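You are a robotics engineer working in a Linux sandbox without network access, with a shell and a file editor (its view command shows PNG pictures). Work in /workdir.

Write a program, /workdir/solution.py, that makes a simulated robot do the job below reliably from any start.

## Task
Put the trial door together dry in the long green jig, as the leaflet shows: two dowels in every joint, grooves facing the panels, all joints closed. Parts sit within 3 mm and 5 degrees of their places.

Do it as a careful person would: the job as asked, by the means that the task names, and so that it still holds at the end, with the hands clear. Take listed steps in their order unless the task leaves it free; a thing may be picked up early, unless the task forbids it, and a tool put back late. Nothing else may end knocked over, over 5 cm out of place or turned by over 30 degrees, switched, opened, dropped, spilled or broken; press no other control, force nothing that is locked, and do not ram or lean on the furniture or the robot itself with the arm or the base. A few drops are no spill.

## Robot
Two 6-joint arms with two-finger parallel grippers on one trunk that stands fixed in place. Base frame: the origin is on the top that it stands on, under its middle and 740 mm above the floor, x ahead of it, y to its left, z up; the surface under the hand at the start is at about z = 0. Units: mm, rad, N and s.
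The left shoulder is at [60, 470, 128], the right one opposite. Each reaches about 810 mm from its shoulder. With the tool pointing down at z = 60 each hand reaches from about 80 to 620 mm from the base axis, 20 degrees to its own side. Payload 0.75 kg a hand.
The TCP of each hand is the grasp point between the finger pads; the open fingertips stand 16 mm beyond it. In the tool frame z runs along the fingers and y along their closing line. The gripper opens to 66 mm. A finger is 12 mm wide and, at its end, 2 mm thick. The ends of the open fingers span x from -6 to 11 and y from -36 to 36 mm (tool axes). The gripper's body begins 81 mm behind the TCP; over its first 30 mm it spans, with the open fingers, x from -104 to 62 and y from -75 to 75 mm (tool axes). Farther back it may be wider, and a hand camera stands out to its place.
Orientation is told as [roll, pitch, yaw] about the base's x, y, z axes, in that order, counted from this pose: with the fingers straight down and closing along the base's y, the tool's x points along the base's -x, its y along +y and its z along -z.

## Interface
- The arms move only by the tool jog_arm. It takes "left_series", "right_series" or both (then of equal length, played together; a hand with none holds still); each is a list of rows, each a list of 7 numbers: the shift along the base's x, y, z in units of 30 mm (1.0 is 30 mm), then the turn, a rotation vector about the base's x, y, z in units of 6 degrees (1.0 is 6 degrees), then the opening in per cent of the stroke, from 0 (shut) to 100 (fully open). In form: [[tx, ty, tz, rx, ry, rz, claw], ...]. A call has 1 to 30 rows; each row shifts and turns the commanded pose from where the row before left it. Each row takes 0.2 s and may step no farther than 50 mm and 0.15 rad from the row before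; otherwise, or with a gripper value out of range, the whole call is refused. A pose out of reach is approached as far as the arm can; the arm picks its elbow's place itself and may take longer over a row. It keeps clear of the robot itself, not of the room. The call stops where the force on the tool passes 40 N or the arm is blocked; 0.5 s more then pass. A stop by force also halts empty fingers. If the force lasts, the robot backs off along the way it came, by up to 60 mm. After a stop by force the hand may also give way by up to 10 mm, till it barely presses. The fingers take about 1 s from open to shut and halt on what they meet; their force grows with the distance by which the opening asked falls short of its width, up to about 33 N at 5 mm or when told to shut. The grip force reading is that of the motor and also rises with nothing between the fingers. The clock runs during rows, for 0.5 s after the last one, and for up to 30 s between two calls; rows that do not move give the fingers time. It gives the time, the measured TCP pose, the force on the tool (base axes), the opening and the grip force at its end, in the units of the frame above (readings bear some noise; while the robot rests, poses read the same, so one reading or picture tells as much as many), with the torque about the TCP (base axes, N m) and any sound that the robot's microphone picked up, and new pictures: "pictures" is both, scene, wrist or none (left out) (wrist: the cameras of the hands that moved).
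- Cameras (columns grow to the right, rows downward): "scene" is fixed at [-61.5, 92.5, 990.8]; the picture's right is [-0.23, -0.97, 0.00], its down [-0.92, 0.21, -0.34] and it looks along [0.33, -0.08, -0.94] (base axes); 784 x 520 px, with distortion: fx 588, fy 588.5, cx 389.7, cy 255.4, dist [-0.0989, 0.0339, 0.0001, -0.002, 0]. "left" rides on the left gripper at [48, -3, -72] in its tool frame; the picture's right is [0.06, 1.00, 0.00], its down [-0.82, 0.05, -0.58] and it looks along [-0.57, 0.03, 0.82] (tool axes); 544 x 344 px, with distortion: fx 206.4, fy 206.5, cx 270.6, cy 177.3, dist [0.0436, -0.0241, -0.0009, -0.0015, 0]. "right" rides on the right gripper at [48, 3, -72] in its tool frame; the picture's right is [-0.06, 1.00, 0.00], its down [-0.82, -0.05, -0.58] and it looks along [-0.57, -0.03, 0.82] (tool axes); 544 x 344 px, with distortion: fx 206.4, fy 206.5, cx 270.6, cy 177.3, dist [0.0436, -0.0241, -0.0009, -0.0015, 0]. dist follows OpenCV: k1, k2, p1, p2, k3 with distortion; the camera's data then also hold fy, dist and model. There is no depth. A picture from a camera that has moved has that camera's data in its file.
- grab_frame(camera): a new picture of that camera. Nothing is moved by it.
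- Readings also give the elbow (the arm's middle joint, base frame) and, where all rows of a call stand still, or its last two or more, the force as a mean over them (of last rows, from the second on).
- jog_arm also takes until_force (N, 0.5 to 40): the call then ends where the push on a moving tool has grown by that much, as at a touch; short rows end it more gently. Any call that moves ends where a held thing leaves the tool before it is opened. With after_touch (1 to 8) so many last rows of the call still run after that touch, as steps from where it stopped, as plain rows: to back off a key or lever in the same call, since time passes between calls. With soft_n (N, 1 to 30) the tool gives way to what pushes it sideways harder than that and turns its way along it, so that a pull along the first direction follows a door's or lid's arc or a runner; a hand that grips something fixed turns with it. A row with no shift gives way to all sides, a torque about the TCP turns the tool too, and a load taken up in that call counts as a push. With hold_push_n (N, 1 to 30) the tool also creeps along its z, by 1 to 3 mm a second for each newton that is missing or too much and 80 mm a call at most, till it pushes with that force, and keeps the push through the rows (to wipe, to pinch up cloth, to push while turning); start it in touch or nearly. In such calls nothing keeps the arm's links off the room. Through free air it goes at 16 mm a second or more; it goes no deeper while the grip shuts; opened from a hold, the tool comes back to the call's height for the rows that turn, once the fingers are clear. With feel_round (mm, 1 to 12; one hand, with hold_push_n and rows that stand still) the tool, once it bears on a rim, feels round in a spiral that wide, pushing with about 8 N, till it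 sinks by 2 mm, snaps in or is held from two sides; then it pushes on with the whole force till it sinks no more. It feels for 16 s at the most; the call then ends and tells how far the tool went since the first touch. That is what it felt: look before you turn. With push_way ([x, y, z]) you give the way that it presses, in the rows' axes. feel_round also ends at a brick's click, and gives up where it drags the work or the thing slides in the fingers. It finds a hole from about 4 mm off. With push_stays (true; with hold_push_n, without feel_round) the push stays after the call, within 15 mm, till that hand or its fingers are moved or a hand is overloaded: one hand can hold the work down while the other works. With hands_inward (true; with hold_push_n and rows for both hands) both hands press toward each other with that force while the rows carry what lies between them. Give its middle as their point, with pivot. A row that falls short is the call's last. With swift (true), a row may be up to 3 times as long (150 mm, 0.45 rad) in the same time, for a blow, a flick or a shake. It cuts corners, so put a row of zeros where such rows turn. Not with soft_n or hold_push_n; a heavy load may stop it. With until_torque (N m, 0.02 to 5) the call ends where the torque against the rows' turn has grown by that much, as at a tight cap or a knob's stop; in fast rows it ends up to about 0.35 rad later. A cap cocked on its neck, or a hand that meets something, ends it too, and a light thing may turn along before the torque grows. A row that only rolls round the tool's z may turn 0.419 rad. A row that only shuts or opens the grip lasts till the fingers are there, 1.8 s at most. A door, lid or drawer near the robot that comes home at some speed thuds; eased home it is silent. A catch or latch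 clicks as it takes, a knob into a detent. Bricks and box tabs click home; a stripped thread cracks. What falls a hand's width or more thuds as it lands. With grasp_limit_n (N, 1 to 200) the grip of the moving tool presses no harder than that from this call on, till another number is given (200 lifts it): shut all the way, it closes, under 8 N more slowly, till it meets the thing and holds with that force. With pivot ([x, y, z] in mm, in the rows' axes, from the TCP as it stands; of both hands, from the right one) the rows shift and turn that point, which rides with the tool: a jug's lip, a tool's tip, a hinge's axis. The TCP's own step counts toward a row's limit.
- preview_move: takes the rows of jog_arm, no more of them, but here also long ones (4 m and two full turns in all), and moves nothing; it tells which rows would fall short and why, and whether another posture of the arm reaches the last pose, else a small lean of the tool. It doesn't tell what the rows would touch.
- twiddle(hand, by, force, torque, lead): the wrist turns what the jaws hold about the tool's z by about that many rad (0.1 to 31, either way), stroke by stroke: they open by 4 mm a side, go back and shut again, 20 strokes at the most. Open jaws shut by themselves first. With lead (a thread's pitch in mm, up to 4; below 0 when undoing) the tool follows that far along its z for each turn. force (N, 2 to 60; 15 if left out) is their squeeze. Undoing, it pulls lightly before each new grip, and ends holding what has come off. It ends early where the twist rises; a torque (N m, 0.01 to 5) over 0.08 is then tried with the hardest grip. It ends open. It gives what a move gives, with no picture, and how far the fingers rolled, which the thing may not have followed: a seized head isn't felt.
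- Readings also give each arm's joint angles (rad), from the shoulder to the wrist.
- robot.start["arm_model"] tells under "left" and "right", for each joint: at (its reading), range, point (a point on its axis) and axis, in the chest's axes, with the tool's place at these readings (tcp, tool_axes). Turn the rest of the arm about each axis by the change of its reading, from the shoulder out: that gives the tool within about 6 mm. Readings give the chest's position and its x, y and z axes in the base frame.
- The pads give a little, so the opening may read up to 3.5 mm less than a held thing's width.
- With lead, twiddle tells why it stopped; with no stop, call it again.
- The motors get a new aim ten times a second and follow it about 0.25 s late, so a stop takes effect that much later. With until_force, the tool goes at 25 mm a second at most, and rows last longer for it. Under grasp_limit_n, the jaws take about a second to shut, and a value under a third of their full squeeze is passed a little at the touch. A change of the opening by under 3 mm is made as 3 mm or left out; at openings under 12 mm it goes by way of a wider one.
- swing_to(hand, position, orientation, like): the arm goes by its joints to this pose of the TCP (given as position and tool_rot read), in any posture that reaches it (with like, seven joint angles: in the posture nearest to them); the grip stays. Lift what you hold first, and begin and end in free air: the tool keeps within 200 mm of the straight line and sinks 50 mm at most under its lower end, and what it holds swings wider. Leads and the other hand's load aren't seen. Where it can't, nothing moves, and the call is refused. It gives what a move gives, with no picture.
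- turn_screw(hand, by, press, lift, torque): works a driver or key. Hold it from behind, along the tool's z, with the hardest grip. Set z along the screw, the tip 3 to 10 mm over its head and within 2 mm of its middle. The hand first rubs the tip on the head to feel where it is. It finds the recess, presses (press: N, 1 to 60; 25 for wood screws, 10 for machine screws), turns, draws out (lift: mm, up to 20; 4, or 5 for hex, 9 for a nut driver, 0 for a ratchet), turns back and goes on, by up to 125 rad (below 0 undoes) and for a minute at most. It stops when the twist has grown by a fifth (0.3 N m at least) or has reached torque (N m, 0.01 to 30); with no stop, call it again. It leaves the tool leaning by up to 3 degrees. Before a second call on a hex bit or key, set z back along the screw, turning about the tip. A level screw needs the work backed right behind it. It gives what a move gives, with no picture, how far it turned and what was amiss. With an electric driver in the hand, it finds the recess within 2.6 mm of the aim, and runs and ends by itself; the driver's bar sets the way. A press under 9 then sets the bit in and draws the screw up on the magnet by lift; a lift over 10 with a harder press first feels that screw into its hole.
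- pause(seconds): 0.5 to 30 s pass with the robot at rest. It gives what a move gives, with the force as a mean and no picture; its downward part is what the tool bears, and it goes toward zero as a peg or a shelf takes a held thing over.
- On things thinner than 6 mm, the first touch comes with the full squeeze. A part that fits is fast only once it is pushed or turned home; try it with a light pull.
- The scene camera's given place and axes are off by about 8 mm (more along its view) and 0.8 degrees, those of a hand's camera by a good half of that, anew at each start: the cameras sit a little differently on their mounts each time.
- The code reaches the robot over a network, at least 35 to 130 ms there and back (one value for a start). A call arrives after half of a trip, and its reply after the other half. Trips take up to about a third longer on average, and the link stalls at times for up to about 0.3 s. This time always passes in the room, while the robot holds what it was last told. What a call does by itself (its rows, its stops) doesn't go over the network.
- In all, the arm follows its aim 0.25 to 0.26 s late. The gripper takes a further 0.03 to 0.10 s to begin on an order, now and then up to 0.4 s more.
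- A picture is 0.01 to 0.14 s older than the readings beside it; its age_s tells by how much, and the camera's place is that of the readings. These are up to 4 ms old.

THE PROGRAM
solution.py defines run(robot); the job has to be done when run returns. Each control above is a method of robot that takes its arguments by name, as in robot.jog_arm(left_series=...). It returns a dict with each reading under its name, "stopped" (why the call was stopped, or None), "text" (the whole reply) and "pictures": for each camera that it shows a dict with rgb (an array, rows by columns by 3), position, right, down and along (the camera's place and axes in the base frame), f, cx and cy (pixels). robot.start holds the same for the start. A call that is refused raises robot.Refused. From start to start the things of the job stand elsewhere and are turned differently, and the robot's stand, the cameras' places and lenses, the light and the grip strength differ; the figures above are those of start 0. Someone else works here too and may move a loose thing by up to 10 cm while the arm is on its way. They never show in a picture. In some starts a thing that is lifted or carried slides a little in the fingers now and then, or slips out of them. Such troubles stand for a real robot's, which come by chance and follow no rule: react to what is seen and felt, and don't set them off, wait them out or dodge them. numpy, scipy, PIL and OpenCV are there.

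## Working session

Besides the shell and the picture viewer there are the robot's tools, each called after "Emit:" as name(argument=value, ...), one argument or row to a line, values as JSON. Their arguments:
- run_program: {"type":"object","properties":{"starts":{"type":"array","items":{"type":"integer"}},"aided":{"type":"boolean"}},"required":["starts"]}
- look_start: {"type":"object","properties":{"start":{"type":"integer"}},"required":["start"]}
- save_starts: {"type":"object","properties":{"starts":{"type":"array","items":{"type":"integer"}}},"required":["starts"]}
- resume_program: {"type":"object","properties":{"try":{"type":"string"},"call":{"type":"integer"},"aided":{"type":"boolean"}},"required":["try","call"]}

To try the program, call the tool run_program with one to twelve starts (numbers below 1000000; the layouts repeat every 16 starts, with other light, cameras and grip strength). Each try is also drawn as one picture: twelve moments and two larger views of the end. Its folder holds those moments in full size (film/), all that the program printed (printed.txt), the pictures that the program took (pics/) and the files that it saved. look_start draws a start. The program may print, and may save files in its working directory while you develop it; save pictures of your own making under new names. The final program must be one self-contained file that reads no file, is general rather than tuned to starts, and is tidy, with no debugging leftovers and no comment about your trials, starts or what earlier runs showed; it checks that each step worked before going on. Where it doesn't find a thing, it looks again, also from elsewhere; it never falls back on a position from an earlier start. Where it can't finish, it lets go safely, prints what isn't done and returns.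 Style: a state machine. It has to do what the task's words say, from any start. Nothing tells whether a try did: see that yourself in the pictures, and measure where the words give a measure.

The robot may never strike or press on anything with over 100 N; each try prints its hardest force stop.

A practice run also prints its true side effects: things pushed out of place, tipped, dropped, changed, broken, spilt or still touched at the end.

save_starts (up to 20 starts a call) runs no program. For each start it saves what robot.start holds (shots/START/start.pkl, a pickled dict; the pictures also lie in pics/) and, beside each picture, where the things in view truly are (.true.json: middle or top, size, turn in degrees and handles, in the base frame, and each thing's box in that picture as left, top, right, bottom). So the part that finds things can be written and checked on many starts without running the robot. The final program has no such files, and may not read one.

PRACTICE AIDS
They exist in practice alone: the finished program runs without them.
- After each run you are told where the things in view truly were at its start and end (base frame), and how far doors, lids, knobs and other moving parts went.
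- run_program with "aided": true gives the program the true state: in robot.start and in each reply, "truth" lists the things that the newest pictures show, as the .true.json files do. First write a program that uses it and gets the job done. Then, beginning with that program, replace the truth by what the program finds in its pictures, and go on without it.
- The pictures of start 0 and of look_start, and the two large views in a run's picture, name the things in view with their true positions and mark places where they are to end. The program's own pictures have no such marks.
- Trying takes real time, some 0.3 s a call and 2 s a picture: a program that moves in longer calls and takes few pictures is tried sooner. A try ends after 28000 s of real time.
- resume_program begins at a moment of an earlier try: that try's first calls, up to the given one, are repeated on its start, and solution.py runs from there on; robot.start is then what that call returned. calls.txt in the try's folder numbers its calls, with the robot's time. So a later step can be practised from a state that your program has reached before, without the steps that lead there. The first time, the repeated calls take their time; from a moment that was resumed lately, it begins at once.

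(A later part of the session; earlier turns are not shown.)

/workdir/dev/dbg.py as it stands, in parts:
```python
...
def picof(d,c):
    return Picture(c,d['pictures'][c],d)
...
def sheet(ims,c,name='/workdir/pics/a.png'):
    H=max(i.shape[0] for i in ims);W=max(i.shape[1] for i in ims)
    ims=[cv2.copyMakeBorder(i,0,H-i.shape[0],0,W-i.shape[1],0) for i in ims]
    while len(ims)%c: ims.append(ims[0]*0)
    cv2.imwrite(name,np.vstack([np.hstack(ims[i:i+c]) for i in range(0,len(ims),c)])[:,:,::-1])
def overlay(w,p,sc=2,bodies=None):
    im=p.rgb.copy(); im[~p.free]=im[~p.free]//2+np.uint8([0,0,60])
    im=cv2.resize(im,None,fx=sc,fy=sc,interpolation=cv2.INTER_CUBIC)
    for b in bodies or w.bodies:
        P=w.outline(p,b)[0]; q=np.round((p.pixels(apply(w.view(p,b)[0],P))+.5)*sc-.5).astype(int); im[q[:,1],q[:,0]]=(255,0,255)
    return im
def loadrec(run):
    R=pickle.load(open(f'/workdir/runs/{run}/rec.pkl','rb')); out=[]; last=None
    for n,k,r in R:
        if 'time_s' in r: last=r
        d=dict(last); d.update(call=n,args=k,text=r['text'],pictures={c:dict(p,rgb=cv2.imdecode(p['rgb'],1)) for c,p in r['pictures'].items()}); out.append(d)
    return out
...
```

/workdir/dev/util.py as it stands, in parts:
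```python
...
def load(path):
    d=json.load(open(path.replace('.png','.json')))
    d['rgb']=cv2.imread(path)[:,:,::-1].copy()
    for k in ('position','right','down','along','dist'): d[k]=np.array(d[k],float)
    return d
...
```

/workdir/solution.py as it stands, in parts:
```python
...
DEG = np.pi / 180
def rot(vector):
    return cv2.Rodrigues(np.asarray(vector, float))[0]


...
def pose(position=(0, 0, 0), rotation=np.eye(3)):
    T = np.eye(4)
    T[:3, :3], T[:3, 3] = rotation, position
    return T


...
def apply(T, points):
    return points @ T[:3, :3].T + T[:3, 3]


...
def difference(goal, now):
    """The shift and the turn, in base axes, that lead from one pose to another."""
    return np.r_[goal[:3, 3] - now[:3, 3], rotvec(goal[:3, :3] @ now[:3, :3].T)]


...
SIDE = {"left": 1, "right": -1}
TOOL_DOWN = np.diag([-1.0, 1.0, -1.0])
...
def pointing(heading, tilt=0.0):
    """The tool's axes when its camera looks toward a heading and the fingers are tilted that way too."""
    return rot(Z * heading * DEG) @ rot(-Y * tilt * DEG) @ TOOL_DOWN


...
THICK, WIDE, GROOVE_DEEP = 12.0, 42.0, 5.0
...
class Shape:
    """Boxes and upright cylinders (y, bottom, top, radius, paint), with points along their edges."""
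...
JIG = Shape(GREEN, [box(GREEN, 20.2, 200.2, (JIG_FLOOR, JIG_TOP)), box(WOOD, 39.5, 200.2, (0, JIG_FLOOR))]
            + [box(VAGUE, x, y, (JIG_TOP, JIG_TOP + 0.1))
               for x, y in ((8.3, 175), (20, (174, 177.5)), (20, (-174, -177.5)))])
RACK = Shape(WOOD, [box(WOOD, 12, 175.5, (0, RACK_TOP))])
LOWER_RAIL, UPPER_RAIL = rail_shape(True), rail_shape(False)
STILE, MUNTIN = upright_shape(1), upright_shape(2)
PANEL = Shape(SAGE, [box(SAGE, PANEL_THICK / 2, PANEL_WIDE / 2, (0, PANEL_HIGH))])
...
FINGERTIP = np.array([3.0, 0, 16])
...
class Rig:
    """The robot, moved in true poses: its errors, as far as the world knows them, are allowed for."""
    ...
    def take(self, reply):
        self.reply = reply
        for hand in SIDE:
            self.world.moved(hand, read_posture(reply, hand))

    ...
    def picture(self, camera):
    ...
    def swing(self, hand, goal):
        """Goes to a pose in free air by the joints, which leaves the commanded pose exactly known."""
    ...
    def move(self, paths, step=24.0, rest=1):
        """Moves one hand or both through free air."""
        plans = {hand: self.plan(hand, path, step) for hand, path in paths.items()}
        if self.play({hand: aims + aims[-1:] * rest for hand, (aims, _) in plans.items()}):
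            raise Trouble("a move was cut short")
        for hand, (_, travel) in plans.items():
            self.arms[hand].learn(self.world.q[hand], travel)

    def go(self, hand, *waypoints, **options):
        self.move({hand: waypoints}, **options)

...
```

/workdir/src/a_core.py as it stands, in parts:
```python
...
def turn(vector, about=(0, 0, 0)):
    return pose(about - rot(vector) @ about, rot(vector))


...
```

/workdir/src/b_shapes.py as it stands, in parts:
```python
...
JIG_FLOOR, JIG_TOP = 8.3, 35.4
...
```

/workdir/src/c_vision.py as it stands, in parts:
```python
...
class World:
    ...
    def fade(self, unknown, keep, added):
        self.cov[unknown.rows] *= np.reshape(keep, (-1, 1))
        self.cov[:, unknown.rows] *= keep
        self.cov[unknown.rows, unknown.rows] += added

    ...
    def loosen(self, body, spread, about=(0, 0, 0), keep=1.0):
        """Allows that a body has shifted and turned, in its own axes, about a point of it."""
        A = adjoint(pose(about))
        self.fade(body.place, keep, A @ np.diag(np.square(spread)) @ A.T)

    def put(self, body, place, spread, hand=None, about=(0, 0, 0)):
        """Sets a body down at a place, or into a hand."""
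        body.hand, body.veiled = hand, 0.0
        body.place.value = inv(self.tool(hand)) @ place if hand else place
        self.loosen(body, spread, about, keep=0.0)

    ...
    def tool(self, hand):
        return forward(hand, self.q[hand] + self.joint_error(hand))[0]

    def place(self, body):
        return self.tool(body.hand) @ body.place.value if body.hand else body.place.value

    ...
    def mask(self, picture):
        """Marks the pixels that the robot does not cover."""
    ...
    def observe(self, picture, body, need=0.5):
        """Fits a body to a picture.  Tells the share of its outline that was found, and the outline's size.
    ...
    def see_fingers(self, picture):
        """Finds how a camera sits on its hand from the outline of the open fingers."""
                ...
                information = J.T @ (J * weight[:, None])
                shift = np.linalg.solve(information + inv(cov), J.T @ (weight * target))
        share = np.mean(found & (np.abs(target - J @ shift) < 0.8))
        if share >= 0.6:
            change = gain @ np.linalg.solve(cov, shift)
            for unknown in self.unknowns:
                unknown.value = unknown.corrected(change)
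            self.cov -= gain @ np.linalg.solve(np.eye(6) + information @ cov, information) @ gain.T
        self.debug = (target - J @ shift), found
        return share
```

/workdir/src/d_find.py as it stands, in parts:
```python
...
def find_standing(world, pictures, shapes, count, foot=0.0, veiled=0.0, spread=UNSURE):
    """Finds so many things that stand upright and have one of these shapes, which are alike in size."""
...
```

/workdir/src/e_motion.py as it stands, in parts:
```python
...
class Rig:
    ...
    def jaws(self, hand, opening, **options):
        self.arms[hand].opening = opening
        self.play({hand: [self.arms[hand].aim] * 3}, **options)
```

```bash
cd /workdir && cat src/d_find.py src/e_motion.py; cat dev/rec.py dev/dbg.py dev/e4.py /tmp/t.py
```

```text
# ---------------------------------------------------------------------------- finding things

CELL = 3.0
BENCH_GRID = np.stack(np.meshgrid(np.arange(30, 660, CELL), np.arange(-500, 500, CELL), 0, indexing="ij"), -1)[:, :, 0]
UNSURE = (4, 4, 3, 0.01, 0.01, 0.04)


def paint_map(world, picture, paint):
    """How much each pixel has the colour of a paint, judged against the colour of the bench."""
    spots = picture.pixels(apply(inv(world.camera(picture)[0]), BENCH_GRID[:150:5, ::5]))
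    shown = picture.shows(spots)
    if shown.sum() < 20:
        return None
    colour = (picture.tones[1] - np.median(sample(picture.tones[1], spots)[shown], 0))[..., 1:]
    wanted = (tone(COLOURS[paint]) - tone(COLOURS[BENCH]))[1:]
    strength = np.clip(colour @ wanted / (wanted @ wanted) * 2.5 - 0.4, 0, 1)
    return np.float32(strength * np.clip((unit(colour) @ unit(wanted) - 0.86) / 0.08, 0, 1))


def footprints(world, pictures, paint, size, heights, count):
    """The likeliest places on the bench for a block of this paint and size that fills these heights."""
    total, views = np.zeros((2,) + BENCH_GRID.shape[:2], np.float32)
    for picture in pictures:
        view, painted = inv(world.camera(picture)[0]), paint_map(world, picture, paint)
        if painted is None:
            continue
        known = picture.cover(0 * painted, [apply(view @ world.place(b), b.shape.corners) for b in world.bodies])
        for height in heights:
            spots = picture.pixels(apply(view, BENCH_GRID + height * Z))
            shown = picture.shows(spots) * (1 - sample(known, spots))
            total += shown * np.log(0.1 + sample(painted, spots))
            views += shown
    filled = np.exp((total + 0.3 * np.log(0.3)) / (views + 0.3))
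    reach = int((norm(size) / 2 + 18) / CELL)
    around = np.moveaxis(np.mgrid[-reach:reach + 1, -reach:reach + 1], 0, -1) * CELL
    best, angles = np.zeros((2,) + filled.shape)
    for angle in np.arange(0, np.pi, 2 * CELL / max(size)):
        outside = (np.abs(around @ rot(Z * angle)[:2, :2]) - np.divide(size, 2)).max(-1)
        inner, ring = np.clip(0.5 - outside / CELL, 0, 1), (outside > 3) & (outside < 15)
        score = cv2.filter2D(filled, -1, np.float32(inner / inner.sum() - ring / ring.sum()))
        angles[score > best] = angle
        best = np.maximum(best, score)
    places = []
    while len(places) < count and best.max() > 0.08:
        cell = np.unravel_index(best.argmax(), best.shape)
        places.append(pose(BENCH_GRID[cell], rot(Z * angles[cell])))
        best[(np.abs(apply(inv(places[-1]), BENCH_GRID)[..., :2]) < np.divide(size, 2) + 15).all(-1)] = 0
    return places


def try_body(world, pictures, shape, place, spread, veiled):
    """Fits a shape near a place.  Tells the body, and how many edge points speak for and against it."""
    body = world.add(shape, place, spread)
    body.veiled = veiled
    shares, counts = np.array([world.observe(picture, body) for picture in pictures]).T
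    return body, shares @ counts, (1 - shares) @ counts


def recognise(world, pictures, guesses, spread=UNSURE, veiled=0.0):
    """Adds that one of the guessed shapes and places to the world which the pictures bear out best."""
    before, best, best_score = world.state(), None, 8.0
    for shape, place in guesses:
        body, found, missed = try_body(world, pictures, shape, place, spread, veiled)
        log('   try', shape.size, place[:3, 3], found, missed)
        if found - missed > best_score:
            best, best_score = (body, world.state()), found - missed
        world.restore(before)
    if best is None:
        return None
    world.restore(best[1])
    return best[0]


def find_standing(world, pictures, shapes, count, foot=0.0, veiled=0.0, spread=UNSURE):
    """Finds so many things that stand upright and have one of these shapes, which are alike in size."""
    size, found = shapes[0].size, []
    heights = np.linspace(max(veiled, 0.4 * size[2]), foot + size[2] - 3, 3)
    for place in footprints(world, pictures, shapes[0].paint, shapes[0].footprint, heights, count + 3):
        guesses = [(shape, place @ pose(foot * Z, rot(Z * half_turn)))
                   for shape in shapes for half_turn in ((0, np.pi) if shape is STILE else (0,))]
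        body = recognise(world, pictures, guesses, spread, veiled)
        found += [body] * (body is not None)
        if len(found) == count:
            break
    return found


# ------------------------------------------------------------------------------------ motion

class Trouble(Exception):
    """A step did not go as it should."""


class Arm:
    """The commanded state of an arm, and the dead band that friction gives each of its joints."""

    def __init__(self, hand, reply):
        self.hand, self.aim, self.opening = hand, read_pose(reply, hand), 66.0
        self.lead_up = np.array([0.14, 0.3, 0.1, 0.16, 0.25, 0.16]) * DEG
        self.lead_down = np.array([-0.14, -1.7, -0.9, -0.16, -0.25, -0.16]) * DEG

    def lead(self, ways):
        """By how much the command has to lead joints that move in these directions."""
        return np.where(ways > 0, self.lead_up, self.lead_down)

    def learn(self, q, travel):
        miss = np.clip(inverse(self.hand, self.aim) - q - self.lead(travel), -0.6 * DEG, 0.6 * DEG)
        miss *= np.abs(travel) > 0.25 * DEG
        self.lead_up += miss * np.where(travel > 0, 0.25, 0.1)
        self.lead_down += miss * np.where(travel > 0, 0.1, 0.25)

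    def rows(self, aims):
        rows = []
        for aim in aims:
            step = difference(aim, self.aim) / np.repeat([30, 6 * DEG], 3)
            rows.append([*map(float, step), float(np.clip(self.opening / 0.66, 0, 100))])
            self.aim = aim
        return rows


class Rig:
    """The robot, moved in true poses: its errors, as far as the world knows them, are allowed for."""

    def __init__(self, robot):
        self.robot, self.reply = robot, robot.start
        self.arms = {h: Arm(h, self.reply) for h in SIDE}
        told = {name: Picture(name, data, self.reply).told for name, data in self.reply["pictures"].items()}
        self.world = World(told["scene"], {h: inv(read_pose(self.reply, h)) @ told[h] for h in SIDE},
                           {h: read_posture(self.reply, h) for h in SIDE})

    def take(self, reply):
        self.reply = reply
        for hand in SIDE:
            self.world.moved(hand, read_posture(reply, hand))

    def width(self, hand):
        return self.reply[hand + "_grip_width"]

    def force(self, hand):
        return np.array(self.reply.get(hand + "_mean force", self.reply[hand + "_ft_force"]))

    def picture(self, camera):
        data = self.robot.grab_frame(camera=camera)["pictures"][camera]
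        return self.world.mask(Picture(camera, data, self.reply))

    def play(self, aims, **options):
        """Sends commanded poses, one for each row.  Tells whether the call was cut short."""
        count = max(map(len, aims.values()))
        for first in range(0, count, 30):
            series = {h + "_series": self.arms[h].rows((a + a[-1:] * count)[first:min(first + 30, count)])
                      for h, a in aims.items()}
            self.take(self.robot.jog_arm(**series, **options))
            if self.reply["stopped"] or "out of reach" in self.reply["text"]:
                for hand in aims:
                    self.arms[hand].aim = read_pose(self.reply, hand)
                return True
        return False

    def swing(self, hand, goal):
        """Goes to a pose in free air by the joints, which leaves the commanded pose exactly known."""
        aim = forward(hand, inverse(hand, goal) - self.world.joint_error(hand))[0]
        angles = Rotation.from_matrix(aim[:3, :3] @ TOOL_DOWN).as_euler("xyz")
        like = np.insert(inverse(hand, aim), 2, 0)
        self.take(self.robot.swing_to(hand=hand, position=aim[:3, 3].tolist(), orientation=angles.tolist(),
                                      like=like.tolist()))
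        self.arms[hand].aim = aim

    def plan(self, hand, waypoints, step):
        """Commanded poses for straight lines through true poses, and each joint's last stretch of travel."""
        arm, here, error = self.arms[hand], self.world.tool(hand), self.world.joint_error(hand)
        q, command = self.world.q[hand].copy(), inverse(hand, arm.aim)
        aims, travel = [], np.zeros(6)
        for goal in waypoints:
            d = difference(goal, here)
            count = int(np.ceil(max(norm(d[:3]), 250 * norm(d[3:]), 0.01) / step))
            for share in np.arange(1, count + 1) / count:
                change = inverse(hand, blend(here, goal, share)) - error - q
                moves = np.abs(change) > np.where(change * travel > 0, 0.0, 0.07 * DEG)
                travel = np.where(moves, change + travel * (change * travel > 0), travel)
                q += change * moves
                command = np.where(moves, q + arm.lead(change), command)
                aims.append(forward(hand, command)[0])
            here = goal
        return aims, travel

    def move(self, paths, step=24.0, rest=1):
        """Moves one hand or both through free air."""
        plans = {hand: self.plan(hand, path, step) for hand, path in paths.items()}
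        if self.play({hand: aims + aims[-1:] * rest for hand, (aims, _) in plans.items()}):
            raise Trouble("a move was cut short")
        for hand, (_, travel) in plans.items():
            self.arms[hand].learn(self.world.q[hand], travel)

    def go(self, hand, *waypoints, **options):
        self.move({hand: waypoints}, **options)

    def jaws(self, hand, opening, **options):
        self.arms[hand].opening = opening
        self.play({hand: [self.arms[hand].aim] * 3}, **options)


import pickle, time, traceback
np.set_printoptions(precision=2,suppress=True,linewidth=200)
_LOG=open('log.txt','w')
_REC=[]
def log(*a): print('[%d]'%(len(_REC)-1),*a,file=_LOG,flush=True)
class Recorder:
    def __init__(s,robot): s._r=robot; s.start=robot.start; s.Refused=robot.Refused; _REC.append(('start',{},robot.start))
    def __getattr__(s,n):
        def f(**k):
            r=getattr(s._r,n)(**k); _REC.append((n,k,r))
            if r.get('stopped'): log('STOP',r['stopped'][:150])
            return r
        return f
def _pack():
    out=[]
    for n,k,r in _REC:
        r=dict(r); r['pictures']={c:dict(p,rgb=cv2.imencode('.png',np.ascontiguousarray(p['rgb']))[1]) for c,p in (r.get('pictures') or {}).items()}
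        out.append((n,k,r))
    pickle.dump(out,open('rec.pkl','wb'))
def recorded(main):
    def run(robot):
        t0=time.time()
        try: main(Recorder(robot))
        except Exception: log(traceback.format_exc()); print(traceback.format_exc()[-300:])
        log('real',time.time()-t0); _pack()
    return run
import sys,pickle,glob,time
exec(''.join(open(f).read() for f in sorted(glob.glob('/workdir/src/[a-z]_*.py'))))
np.set_printoptions(precision=2,suppress=True,linewidth=200)
def toolof(d,h): return pose(d[h+'_position'],Rotation.from_euler('xyz',d[h+'_tool_rot']).as_matrix()@TOOL_DOWN)
def picof(d,c):
    return Picture(c,d['pictures'][c],d)
def worldof(d):
    return World(picof(d,'scene').told,{h:inv(toolof(d,h))@picof(d,h).told for h in SIDE},{h:read_posture(d,h) for h in SIDE})
def sheet(ims,c,name='/workdir/pics/a.png'):
    H=max(i.shape[0] for i in ims);W=max(i.shape[1] for i in ims)
    ims=[cv2.copyMakeBorder(i,0,H-i.shape[0],0,W-i.shape[1],0) for i in ims]
    while len(ims)%c: ims.append(ims[0]*0)
    cv2.imwrite(name,np.vstack([np.hstack(ims[i:i+c]) for i in range(0,len(ims),c)])[:,:,::-1])
def overlay(w,p,sc=2,bodies=None):
    im=p.rgb.copy(); im[~p.free]=im[~p.free]//2+np.uint8([0,0,60])
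    im=cv2.resize(im,None,fx=sc,fy=sc,interpolation=cv2.INTER_CUBIC)
    for b in bodies or w.bodies:
        P=w.outline(p,b)[0]; q=np.round((p.pixels(apply(w.view(p,b)[0],P))+.5)*sc-.5).astype(int); im[q[:,1],q[:,0]]=(255,0,255)
    return im
def loadrec(run):
    R=pickle.load(open(f'/workdir/runs/{run}/rec.pkl','rb')); out=[]; last=None
    for n,k,r in R:
        if 'time_s' in r: last=r
        d=dict(last); d.update(call=n,args=k,text=r['text'],pictures={c:dict(p,rgb=cv2.imdecode(p['rgb'],1)) for c,p in r['pictures'].items()}); out.append(d)
    return out
def extra(t): return [l for l in t.split('\n') if not l.startswith(('left_','right_','chest','time_s')) and 'joints allow' not in l]
@recorded
def run(robot):
    g=Rig(robot); w=g.world
    g.go('left',pose(Z*max(0,300-w.tool('left')[2,3]))@w.tool('left'))
    g.swing('left',pose((400,460,300),pointing(0)))
    g.swing('right',pose((330,-560,300),pointing(0)))
    g.picture('scene')
    J=np.array([320,25,0])
    for p,hd,t in [((20,170,260),0,0),((60,290,290),-90,0),((30,190,270),50,0),((-30,130,140),0,25),((-20,150,120),-70,0),((0,170,200),-90,30),((130,190,260),-20,0)]:
        G={h:[pose(J+np.array(p)*(1,s,1),pointing(hd*s,t))] for h,s in SIDE.items()}
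        log([reachable(h,G[h][0]) for h in G])
        g.move(G,rest=2)
        for h in SIDE: g.picture(h); log(h,difference(G[h][0],w.tool(h))/[1,1,1,DEG,DEG,DEG],g.arms[h].lead_up/DEG,g.arms[h].lead_down/DEG)
    log(robot.preview_move(left_series=[[0,0,0,0,0,0,100]]))
exec(open('/workdir/dev/dbg.py').read())
log=print if len(sys.argv)<3 else (lambda *a:None)
for S in map(int,sys.argv[1:]):
    t0=time.time()
    R=loadrec(f'007_start{S}'); w=worldof(R[0]); P=[picof(d,c) for d in R[1:] for c in d['pictures']]
    for p in P[1:3]: w.see_fingers(p)
    for p in P: w.mask(p)
    fix=(10,30,1.5,.002,.002,.05)
    jig,=find_standing(w,P[:1],[JIG],1,spread=fix); rack,=find_standing(w,P[:1],[RACK],1,spread=fix)
    o=[[w.observe(p,b) for b in(jig,rack)] for p in P[1:]]; log(np.array(o)[:,:,0].T,np.array(o)[:,:,1].T)
    for p in P: w.mask(p)
    Q=P[3:7]+P[1:3]+P[13:]+P[:1]
    rails=find_standing(w,Q,[LOWER_RAIL,UPPER_RAIL],2,3,22)
    ups=find_standing(w,Q,[STILE,MUNTIN],3,6,36)
    pan=find_standing(w,Q,[PANEL],2,12,36,(4,4,8,.01,.01,.04))
    J=w.place(jig); J=J@pose(rotation=rot(Z*np.pi*(J[0,0]<0)))
    f=lambda T:'%s %s'%(np.round(T[:3,3],1),np.round(Rotation.from_matrix(T[:3,:3]).as_euler('xyz',degrees=True),1))
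    print(S,f(J),'t=%.0f'%(time.time()-t0),len(rails),len(ups),len(pan),[f(inv(J)@w.place(b)) for b in rails if b.shape is LOWER_RAIL],[('M' if b.shape is MUNTIN else '+-'[int(w.place(b)[1,1]<0)]) for b in sorted(ups,key=lambda b:w.place(b)[0,3])],[round(float(w.place(b)[2,3]),1) for b in pan])
    for b in w.bodies[1:]: log(b.shape.size,f(inv(J)@w.place(b)))
    log([w.errors[h][0].value/DEG for h in SIDE])
sheet([overlay(w,p,1.5)[:400] for p in P[3:7]],2)
```

View /workdir/start0/pics/000_scene.png

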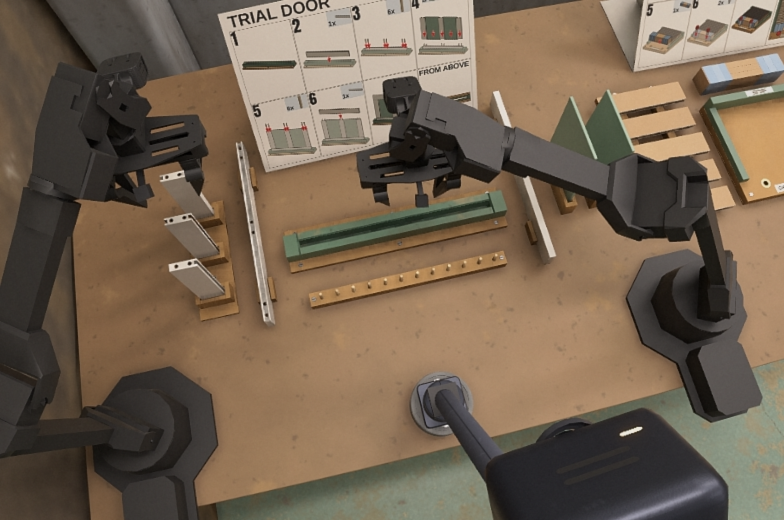

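```bash
cd /workdir && cp /tmp/t.py dev/t_find.py && (python3 /tmp/t.py 0 1 2 3 4 5 > /tmp/o1.txt 2>&1 & python3 /tmp/t.py 6 7 8 10 11 14 > /tmp/o2.txt 2>&1; wait; cat /tmp/o1.txt /tmp/o2.txt); ls runs runs/007_start0
```

```text
0 [325.    0.3  -0. ] [-0.1  0.   1. ] t=13 2 3 2 ['[ 45.5 249.    3.6] [-0.3 -0.3 90.1]'] ['-', '-', '-'] [7.9, 6.3]
1 [318.5  48.4   1. ] [-0.   0.3 -0.5] t=12 2 3 2 ['[ 83.4 100.4  -2.6] [ -0.2   0.8 179.9]'] ['-', 'M', '-'] [6.4, 6.5]
2 [316.3  -7.5   0.1] [-0.1  0.  -0.9] t=11 2 3 2 ['[149.2  27.   -1.7] [-0.1 -0.7  6.9]'] ['-', '-', '-'] [14.1, 5.9]
3 [314.1   1.4   0.7] [-0.   0.2  0.7] t=12 2 3 2 ['[84.5 87.  -3.2] [-0.1 -0.6 10. ]'] ['-', '-', '-'] [13.5, 6.4]
4 [326.6  -3.4  -0.3] [-0.1 -0.  -0. ] t=10 2 3 2 ['[ -8.3 217.3  -0.9] [-0.1 -0.2 84.1]'] ['-', 'M', '-'] [7.3, 6.4]
5 [318.1  53.8   0.5] [0.1 0.2 0.5] t=10 2 3 2 ['[138.2 -35.2  -0.8] [  0.    0.9 174.8]'] ['M', '-', '-'] [8.9, 5.8]
6 [316.9  49.1  -0. ] [-0.   0.2 -0. ] t=11 2 3 2 ['[-188.9  148.4   -0.8] [ -0.1  -0.1 161.6]'] ['-', '-', '-'] [7.1, 6.9]
7 [318.3  98.8   0. ] [-0.2 -0.  -0.3] t=11 2 3 2 [] ['+', 'M', 'M'] [7.6, 7.7]
8 [322.8  50.5   0.7] [-0.1  0.1 -0.1] t=11 2 3 2 ['[ 98.5 119.4  -1.7] [ 0.  -0.8 24.6]'] ['-', 'M', '-'] [7.0, 4.7]
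10 [316.2   0.2   0.3] [ 0.   0.1 -0.4] t=12 2 3 2 [] ['-', 'M', '-'] [10.4, 7.3]
11 [316.4  52.1   0.8] [-0.1  0.1 -0.2] t=11 2 3 2 ['[-181.1  -12.9   -0.1] [-0.1 -0.   3.8]'] ['-', '-', 'M'] [8.9, 7.6]
14 [323.3  54.5   0.4] [-0.1  0.   0.7] t=10 2 3 2 ['[130.1 -18.6  -0.9] [-0.1 -0.7 14.2]'] ['-', '-', '-'] [7.3, 6.9]
runs:
002_start0
003_start0
004_start0
005_start0
005_start9
006_start0
006_start6
006_start9
007_start0
007_start1
007_start10
007_start11
007_start14
007_start2
007_start3
007_start4
007_start5
007_start6
007_start7
007_start8

runs/007_start0:
calls.txt
film
film.png
log.txt
pics
printed.txt
rec.pkl
solution.py
```

```bash
cd /workdir && ls runs/007_start0/pics | head -50; cat runs/007_start0/calls.txt | cut -c1-150 | head -12; cat > /tmp/v.py <<'E'
exec(open('/workdir/dev/dbg.py').read())
R=loadrec('007_start0'); P=[picof(d,c) for d in R[1:] for c in d['pictures']]
L=[p.rgb for p in P if p.hand=='left']
sheet(L[:6],3)
E
python3 /tmp/v.py
```

```text
000_left.json
000_left.png
000_right.json
000_right.png
000_scene.json
000_scene.png
004_scene.json
004_scene.png
006_left.json
006_left.png
007_right.json
007_right.png
010_left.json
010_left.png
011_right.json
011_right.png
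014_left.json
014_left.png
015_right.json
015_right.png
017_left.json
017_left.png
018_right.json
018_right.png
021_left.json
021_left.png
022_right.json
022_right.png
024_left.json
024_left.png
025_right.json
025_right.png
028_left.json
028_left.png
029_right.json
029_right.png
1 1.0 s jog_arm
2 2.5 s swing_to
3 4.9 s swing_to
4 5.0 s grab_frame
5 9.7 s jog_arm
6 9.8 s grab_frame
7 9.9 s grab_frame
8 14.4 s jog_arm
9 14.5 s grab_frame
10 14.6 s grab_frame
11 20.9 s jog_arm
12 21.0 s grab_frame
```

View /workdir/pics/a.png

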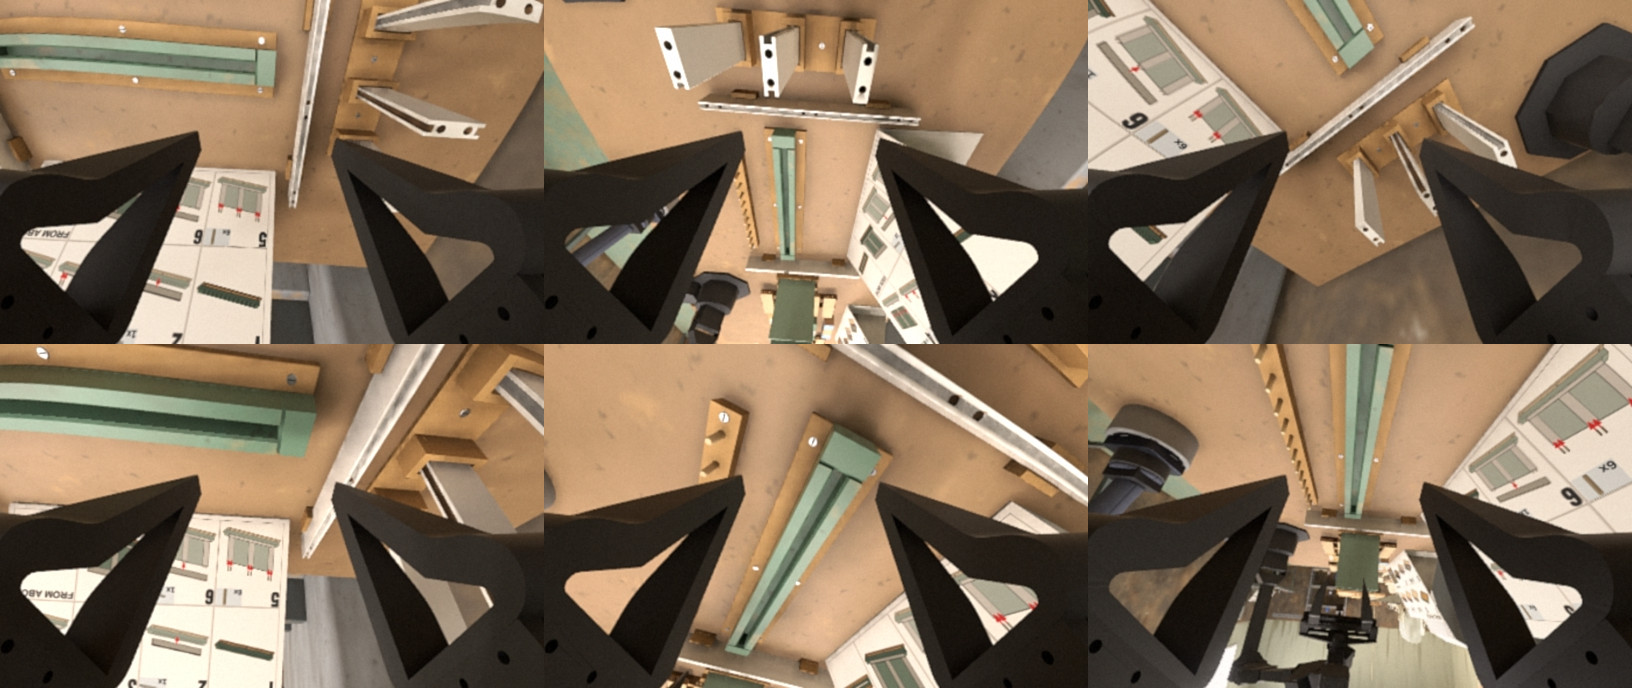

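```bash
cd /workdir && python3 - <<'E'
import re
p='src/c_vision.py'; s=open(p).read()
s=s.replace("        self.debug = (target - J @ shift), found\n","")
open(p,'w').write(s)
p='src/d_find.py'; s=open(p).read()
s=s.replace("        log('   try', shape.size, place[:3, 3], found, missed)\n","")
open(p,'w').write(s)
E
cat > dev/rec.py <<'E'


import pickle, time, traceback, io, base64, zlib
np.set_printoptions(precision=2,suppress=True,linewidth=200)
_LOG=open('log.txt','w')
_REC=[]
_BASE=[0]
def ncall(): return _BASE[0]+len(_REC)-1
def log(*a): print('[%d]'%ncall(),*a,file=_LOG,flush=True)
def fmt(T): return '%s %s'%(np.round(T[:3,3],1),np.round(Rotation.from_matrix(T[:3,:3]).as_euler('xyz',degrees=True),2))
def fd(d): return np.round(np.r_[d[:3],d[3:]/DEG],2)
def extra(t): return [l for l in t.split('\n') if not l.startswith(('left_','right_','chest','time_s')) and 'joints allow' not in l]
class Recorder:
    def __init__(s,robot): s._r=robot; s.start=robot.start; s.Refused=robot.Refused; _REC.append(('start',{},robot.start))
    def __getattr__(s,n):
        def f(**k):
            r=getattr(s._r,n)(**k); _REC.append((n,k,r))
            if r.get('stopped'): log('STOP',r['stopped'][:150])
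            return r
        return f
class _P(pickle.Pickler):
    def persistent_id(s,o):
        if isinstance(o,Recorder): return 'ROBOT'
        if isinstance(o,Shape) or (isinstance(o,type) and o.__module__==Shape.__module__):
            return next(k for k,v in globals().items() if v is o)
def dumps(o):
    b=io.BytesIO(); _P(b).dump(o); return zlib.compress(b.getvalue(),1)
_CK={}
def save(o,name=''):
    _CK[ncall()]=dumps(o); log('CHECKPOINT',name)
def resume(robot):
    class U(pickle.Unpickler):
        def persistent_load(s,k): return robot if k=='ROBOT' else globals()[k]
    _BASE[0]=RESUME[0]
    return U(io.BytesIO(zlib.decompress(base64.b64decode(RESUME[1])))).load()
def _pack():
    out=[]
    for n,k,r in _REC:
        r=dict(r); r['pictures']={c:dict(p,rgb=cv2.imencode('.png',np.ascontiguousarray(p['rgb']))[1]) for c,p in (r.get('pictures') or {}).items()}
        out.append((n,k,r))
    pickle.dump(out,open('rec.pkl','wb')); pickle.dump((_BASE[0],_CK),open('ck.pkl','wb'))
def recorded(main):
    def run(robot):
        t0=time.time()
        try: main(Recorder(robot))
        except Exception: log(traceback.format_exc()); print(traceback.format_exc()[-300:])
        log('real',time.time()-t0); _pack()
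    return run
E
cat > dev/mk.py <<'E'
"""mk.py script [try call]: builds solution.py from src, the recorder and a dev script."""
import sys,glob,pickle,base64
s=''.join(open(f).read() for f in sorted(glob.glob('/workdir/src/[a-z]_*.py')))
if len(sys.argv)>1:
    s+=open('/workdir/dev/rec.py').read()+open(sys.argv[1]).read()
if len(sys.argv)>2:
    ck=pickle.load(open(f'/workdir/runs/{sys.argv[2]}/ck.pkl','rb'))[1]; n=int(sys.argv[3])
    s+='\nRESUME=(%d,%r)\n'%(n,base64.b64encode(ck[n]))
open('/workdir/solution.py','w').write(s); compile(s,'solution','exec')
E
cat >> dev/dbg.py <<'E'
import io,zlib
def fmt(T): return '%s %s'%(np.round(T[:3,3],1),np.round(Rotation.from_matrix(T[:3,:3]).as_euler('xyz',degrees=True),2))
def fd(d): return np.round(np.r_[d[:3],d[3:]/DEG],2)
class Run:
    """A recorded try: r[call] is the reply, r.pic(call) the picture, r.state(call) the last checkpoint up to that call."""
    def __init__(s,name):
        s.R=pickle.load(open(f'/workdir/runs/{name}/rec.pkl','rb')); s.base,s.ck=pickle.load(open(f'/workdir/runs/{name}/ck.pkl','rb'))
    def __getitem__(s,n):
        i=n-s.base; c,k,r=s.R[i]; last=next(x[2] for x in s.R[i::-1] if 'time_s' in x[2])
        return dict(last,call=c,args=k,text=r['text'],pictures={c:dict(p,rgb=cv2.imdecode(p['rgb'],1)) for c,p in r['pictures'].items()})
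    def pics(s,a=0,b=10**6): return [i+s.base for i,x in enumerate(s.R) if x[0]=='grab_frame' and a<=i+s.base<=b]
    def pic(s,n,w=None):
        d=s[n]; p=picof(d,list(d['pictures'])[0]); return w.mask(p) if w else p
    def state(s,n):
        class U(pickle.Unpickler):
            def persistent_load(s,k): return None if k=='ROBOT' else globals()[k]
        return U(io.BytesIO(zlib.decompress(s.ck[max(k for k in s.ck if k<=n)]))).load()
def crop(im,c,half,sc=1):
    c=(np.array(c)*sc).astype(int); h=(np.array(half)*sc).astype(int)
    im=cv2.copyMakeBorder(im,h[1],h[1],h[0],h[0],0); c=np.clip(c,0,np.array(im.shape[1::-1])-2*h)
    return im[c[1]:c[1]+2*h[1],c[0]:c[0]+2*h[0]]
def label(im,t):
    im=np.ascontiguousarray(im); cv2.putText(im,str(t),(3,14),0,.5,(0,255,255),1); return im
E
cat > dev/x0.py <<'E'
def looking(w,hand,target,distance,heading,slant):
    """slant: angle of the line of sight from straight down"""
    R=pointing(heading,slant-12); sight=rot(Z*heading*DEG)@rot(-Y*slant*DEG)@-Z
    return pose(target-sight*distance-R@w.mount[hand].value[:3,3],R)
class Lab:
    def __init__(s,robot): s.g=Rig(robot); s.w=s.g.world
    def survey(s):
        g,w=s.g,s.w
        g.go('left',pose(Z*max(0,300-w.tool('left')[2,3]))@w.tool('left'))
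        g.swing('left',pose((400,460,300),pointing(0)))
        g.swing('right',pose((330,-560,300),pointing(0)))
        P=[g.picture('scene')]
        fix=(10,30,1.5,.002,.002,.05)
        s.jig,=find_standing(w,P,[JIG],1,spread=fix); s.rack,=find_standing(w,P,[RACK],1,spread=fix)
        J=w.place(s.jig)[:3,3]*(1,1,0)
        for i,(p,hd,t) in enumerate([((-40,170,260),0,0),((60,290,290),-90,0),((-10,170,270),50,0),((-80,130,140),0,20),((-30,150,120),-70,0),((0,170,200),-90,30),((110,190,260),-20,0)]):
            G={h:[pose(J+np.array(p)*(1,k,1),pointing(hd*k,t))] for h,k in SIDE.items()}
            g.move(G,rest=2)
            for h in SIDE:
                p=g.picture(h); P.append(p)
                if i==0: w.see_fingers(p); w.mask(p)
                log(h,[w.observe(p,b) for b in (s.jig,s.rack)])
        for p in P: w.mask(p)
        Q=P[3:7]+P[1:3]+P[13:]+P[9:11]
        rails=find_standing(w,Q,[LOWER_RAIL,UPPER_RAIL],2,2,22)
        s.lower,s.upper=sorted(rails,key=lambda b:-w.place(b)[1,3]); s.lower.shape=LOWER_RAIL
        s.ups=sorted(find_standing(w,Q,[MUNTIN],3,6,36),key=lambda b:w.place(b)[0,3])
        s.pans=sorted(find_standing(w,Q,[PANEL],2,8,36,(4,4,8,.01,.01,.04)),key=lambda b:-w.place(b)[1,3])
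        g.take(g.reply)
        for b in w.bodies:
            if w.place(b)[0,0]+w.place(b)[1,0]<0: s.flip(b)
            log(b.shape.size,fmt(w.place(b)))
        log([w.errors[h][0].value/DEG for h in SIDE])
    def flip(s,b):
        w=s.w; F=pose(rotation=rot(Z*np.pi)); b.place.value=b.place.value@F
        w.fade(b.place,np.array([-1,-1,1,-1,-1,1.]),0)
    def look(s,cams,bodies):
        out=[]
        for c in cams.split():
            p=s.g.picture(c); save(s); r=[s.w.observe(p,b) for b in bodies]; out.append(r)
            log('look',c,' '.join('%.2f/%d'%x for x in r))
        return out
    def status(s,h,goal=None):
        r=s.g.reply; log(h,'tool',fmt(s.w.tool(h)@pose(rotation=TOOL_DOWN)) if goal is None else fd(difference(s.w.tool(h),goal)),'F',r[h+'_ft_force'],'w',r[h+'_grip_width'],r[h+'_gripper_force'],extra(r['text']))
E
cat > dev/x1.py <<'E'
@recorded
def run(robot):
    s=Lab(robot); g,w=s.g,s.w; s.survey(); save(s,'survey')
    rail=s.lower
    def grasp(up): return w.place(rail)@pose((0,0,WIDE-10+up),pointing(-90))@pose(-FINGERTIP)
    J=w.place(s.jig)
    g.arms['left'].opening=34
    g.move({'left':[pose((-40,-60,190))@grasp(0),pose((0,-40,100))@grasp(0)],'right':[looking(w,'right',apply(J,np.array([0,-150,50])),190,75,40)]})
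    s.look('left',[rail]); save(s,'above')
E
cat dev/x0.py dev/x1.py > /tmp/s.py; python3 dev/mk.py /tmp/s.py
```

```text
(no output)
```

```bash
cd /workdir && cat > dev/x1.py <<'E'
@recorded
def run(robot):
    s=Lab(robot); g,w=s.g,s.w; s.survey(); save(s,'survey')
    rail=s.lower
    def grasp(up): return w.place(rail)@pose((0,-6,WIDE-10+up),rot(-Y*8*DEG)@pointing(-90))@pose(-FINGERTIP)
    J=w.place(s.jig)
    g.arms['left'].opening=34
    g.move({'left':[pose((0,-40,190))@grasp(0),pose((0,-30,70))@grasp(0)],'right':[looking(w,'right',apply(J,np.array([0,-100,50])),220,75,45)]})
    s.look('left right',[rail,s.jig]+s.ups)
    g.go('left',grasp(25),step=12); s.status('left',grasp(25))
    s.look('left right',[rail,s.jig]+s.ups)
    g.go('left',grasp(0),step=6); s.status('left',grasp(0))
    s.look('left right',[rail])
    g.jaws('left',0); s.status('left',grasp(0))
    g.jaws('left',0); s.status('left',grasp(0))
    w.put(rail,w.tool('left')@inv(grasp(0))@w.place(rail)@turn(-Y*8*DEG,np.array([0,0,WIDE-10])),(.5,1.5,1.5,.02,.05,.01),'left',(0,0,WIDE-8))
    T=w.tool('left'); g.go('left',pose(Z*25)@T,pose((0,-20,50))@T,step=8); s.status('left')
    s.look('left right',[rail]); log('held',fmt(rail.place.value))
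    def seat(up): return w.place(s.jig)@pose(Z*(JIG_FLOOR+up))@inv(rail.place.value)
    g.go('left',pose((-50,-140,70))@T,pose(Y*90)@seat(70),seat(70),seat(45)); s.status('left',seat(45))
    w.loosen(rail,(.1,.3,.3,.01,.01,.003),(0,0,WIDE-8))
    s.look('left right',[rail,s.jig,s.rack]); log('held',fmt(rail.place.value)); s.look('scene',[]); save(s,'over jig')
E
cat dev/x0.py dev/x1.py > /tmp/s.py; python3 dev/mk.py /tmp/s.py
```

```text
(no output)
```

Emit:
run_program(
  starts=[0],
)

```text
start 0: the program ran to its end; ended at 57 s after 40 calls; force stops 1, the hardest at 40 N; side effects: door stile is still touched; picture: runs/008_start0/film.png
truly, at the start (base frame, mm): 
truly, at the end (base frame, mm): 
^^^^^^^^^^^^^^^^^^^^^^^^^^^^^^^^^^^^^^^^^^^^^^^^^^
  File "solution.py", line 820, in go
    self.move({hand: waypoints}, **options)
    ~~~~~~~~~^^^^^^^^^^^^^^^^^^^^^^^^^^^^^^
  File "solution.py", line 815, in move
    raise Trouble("a move was cut short")
<run_path>.Trouble: a move was cut short
```

```bash
cd /workdir && cat runs/008_start0/log.txt | cut -c1-260 | sed 's/np.float64//g' | head -60; cat > dev/sh.py <<'E'
"""sh.py run cols scale call... : overlays of the world as it stood after each picture (call suffixed r = raw)"""
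exec(open('/workdir/dev/dbg.py').read()); exec(open('/workdir/dev/x0.py').read())
r=Run(sys.argv[1]); ims=[]; sc=float(sys.argv[3])
for a in sys.argv[4:]:
    a,*c=a.split(':'); n=int(a.rstrip('r')); p=r.pic(n)
    if a.endswith('r'): im=cv2.resize(p.rgb,None,fx=sc,fy=sc,interpolation=cv2.INTER_CUBIC)
    else:
        s=r.state(n); w=getattr(s,'w',None) or s.world; w.mask(p); im=overlay(w,p,sc)
    if c: c=list(map(int,c[0].split(','))); im=crop(im,c[:2],c[2:],sc)
    ims.append(label(im,n))
sheet(ims,int(sys.argv[2]))
E

```

```text
[6] left [((0.8752436647173489), 513), ((0.9215686274509803), 51)]
[7] right [((0.9011857707509882), 506), (0.0, 0)]
[9] left [((0.6752136752136753), 234), ((0.7532467532467533), 77)]
[10] right [((0.7655502392344498), 209), ((0.5925925925925926), 54)]
[12] left [((0.9799196787148594), 249), ((0.8974358974358975), 39)]
[13] right [((0.8923076923076924), 195), ((0.8571428571428571), 14)]
[15] left [((0.9930555555555556), 576), ((1.0), 141)]
[16] right [((0.9981515711645101), 541), ((0.9692307692307692), 130)]
[18] left [((0.7906626506024096), 664), ((0.8547008547008547), 117)]
[19] right [((0.740608228980322), 559), ((0.9285714285714286), 98)]
[21] left [((0.9023569023569024), 297), ((0.8246753246753247), 154)]
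[22] right [((0.9163987138263665), 311), ((0.7218543046357616), 151)]
[24] left [((0.9642857142857143), 224), (0.0, 0)]
[25] right [((0.9329896907216495), 194), (0.0, 0)]
[25] [ 79.  400.4  35.5] [323.4   1.4   0.6] [-0.   -0.03  0.97]
[25] [ 24.  351.   19.4] [223.5  -0.2   0.7] [0.05 0.05 1.02]
[25] [ 12.   346.    42.05] [364.6 250.8   3.7] [-0.03 -0.4  91.02]
[25] [ 12. 346.  42.] [ 373.8 -246.1    4.9] [-0.07  0.18 90.92]
[25] [ 12.    42.   180.05] [262.4 335.9   7.3] [ 0.11 -0.17  1.01]
[25] [ 12.    42.   180.05] [412.6 338.1   7. ] [ 0.   -0.15  0.04]
[25] [ 12.    42.   180.05] [337.7 336.3   7.3] [-0.21 -0.29  0.83]
[25] [  5. 118. 188.] [ 352.2 -364.1   14.2] [ 0.15  0.37 90.38]
[25] [  5. 118. 188.] [ 358.  -314.1    6.3] [ 0.06  1.08 90.85]
[25] [array([-2.27, -0.54,  0.46,  3.44,  1.11,  0.02]), array([ 0.68, -0.28,  0.37, -0.19, -2.86,  0.85])]
[25] CHECKPOINT survey
[27] CHECKPOINT 
[27] look left 0.61/414 0.96/198 0.00/0 1.00/97 0.00/0
[28] CHECKPOINT 
[28] look right 0.78/9 0.80/335 0.74/39 0.56/18 0.00/0
[29] left tool [ 0.04 -0.65  0.18  0.08 -0.08 -0.24] F [1.8, -1.7, 3.0] w 34.0 0.1 []
[30] CHECKPOINT 
[30] look left 0.71/431 0.86/153 0.00/0 0.95/74 0.00/0
[31] CHECKPOINT 
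[31] look right 0.67/9 0.81/339 0.70/46 0.40/10 0.00/0
[32] left tool [ 0.05 -0.3   0.56 -0.    0.04 -0.22] F [1.0, -1.8, 3.6] w 34.0 0.0 []
[33] CHECKPOINT 
[33] look left 0.57/436
[34] CHECKPOINT 
[34] look right 0.62/8
[35] left tool [ 0.07 -2.36 -0.5  -0.49 -0.26  0.13] F [2.3, -5.1, 2.1] w 11.4 33.5 []
[36] left tool [ 0.07 -2.36 -0.5  -0.49 -0.26  0.13] F [3.5, -5.2, 2.3] w 11.4 32.9 []
[37] left tool [367.6 241.5  80.3] [11.7   3.43  2.  ] F [-17.6, 25.3, -20.9] w 11.7 32.8 []
[38] CHECKPOINT 
[38] look left 0.59/450
[39] CHECKPOINT 
[39] look right 0.08/71
[39] held [ 6.4 -0.5 45. ] [172.01  -1.47  89.49]
[40] STOP stopped in row 4 (left hand): the force on the tool passed its limit at 40 N (the readings are from after the stop); the commanded pose is now the mea
[40] Traceback (most recent call last):
  File "solution.py", line 871, in run
    try: main(Recorder(robot))
         ~~~~^^^^^^^^^^^^^^^^^
  File "solution.py", line 938, in run
    g.go('left',pose((-50,-140,70))@T,pose(Y*90)@seat(70),seat(70),seat(45)); s.status('left',seat(45))
    ~~~~^^^^^^^^^^^^^^^^^^^^^^^^^^^^^^^^^^^^^^^^^^^^^^^^^^^^^^^^^^^^^^^^^^^^
  File "solution.py", line 820, in go
    self.move({hand: waypoints}, **options)
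    ~~~~~~~~~^^^^^^^^^^^^^^^^^^^^^^^^^^^^^^
  File "solution.py", line 815, in move
    raise Trouble("a move was cut short")
```

```bash
cd /workdir && python3 dev/sh.py 008_start0 2 1.6 18 33 34r:300,200,272,172 38 && ls runs/008_start0/film
```

```text
Traceback (most recent call last):
  File "/workdir/dev/sh.py", line 8, in <module>
    s=r.state(n); w=getattr(s,'w',None) or s.world; w.mask(p); im=overlay(w,p,sc)
  File "<string>", line 43, in state
ValueError: max() iterable argument is empty
```

View /workdir/runs/008_start0/film.png

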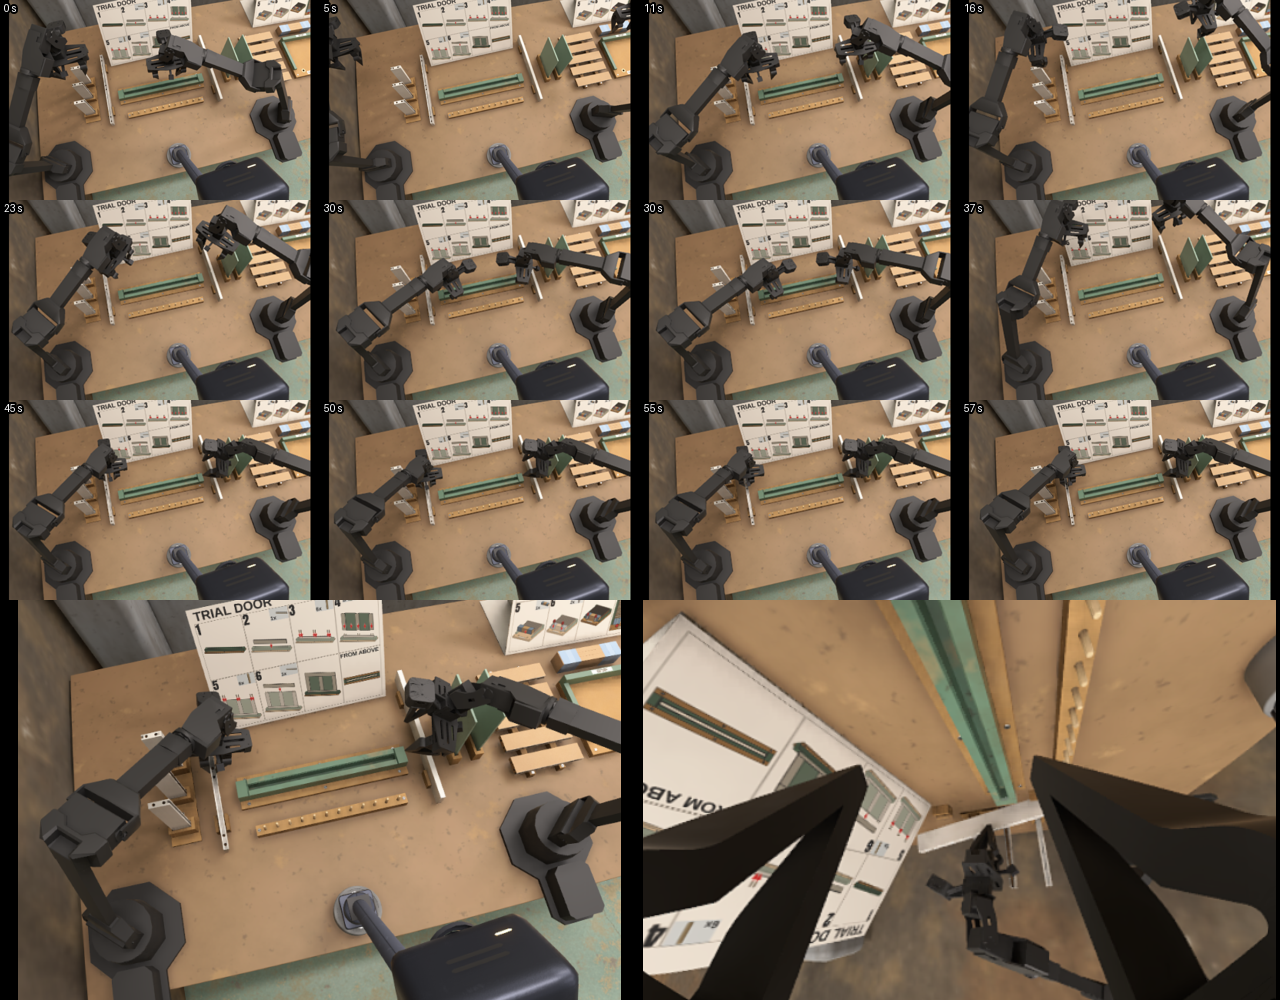

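```bash
cd /workdir && cat > /tmp/v.py <<'E'
exec(open('/workdir/dev/dbg.py').read())
ims=[]
for S in (0,1,3,4,5,7,10,11,14):
    R=loadrec(f'007_start{S}'); P=[picof(d,c) for d in R[1:6] for c in d['pictures']]
    ims.append(label(cv2.resize(P[0].rgb,None,fx=.75,fy=.75,interpolation=cv2.INTER_AREA),S))
sheet(ims,3)
E
python3 /tmp/v.py
```

```text
(no output)
```

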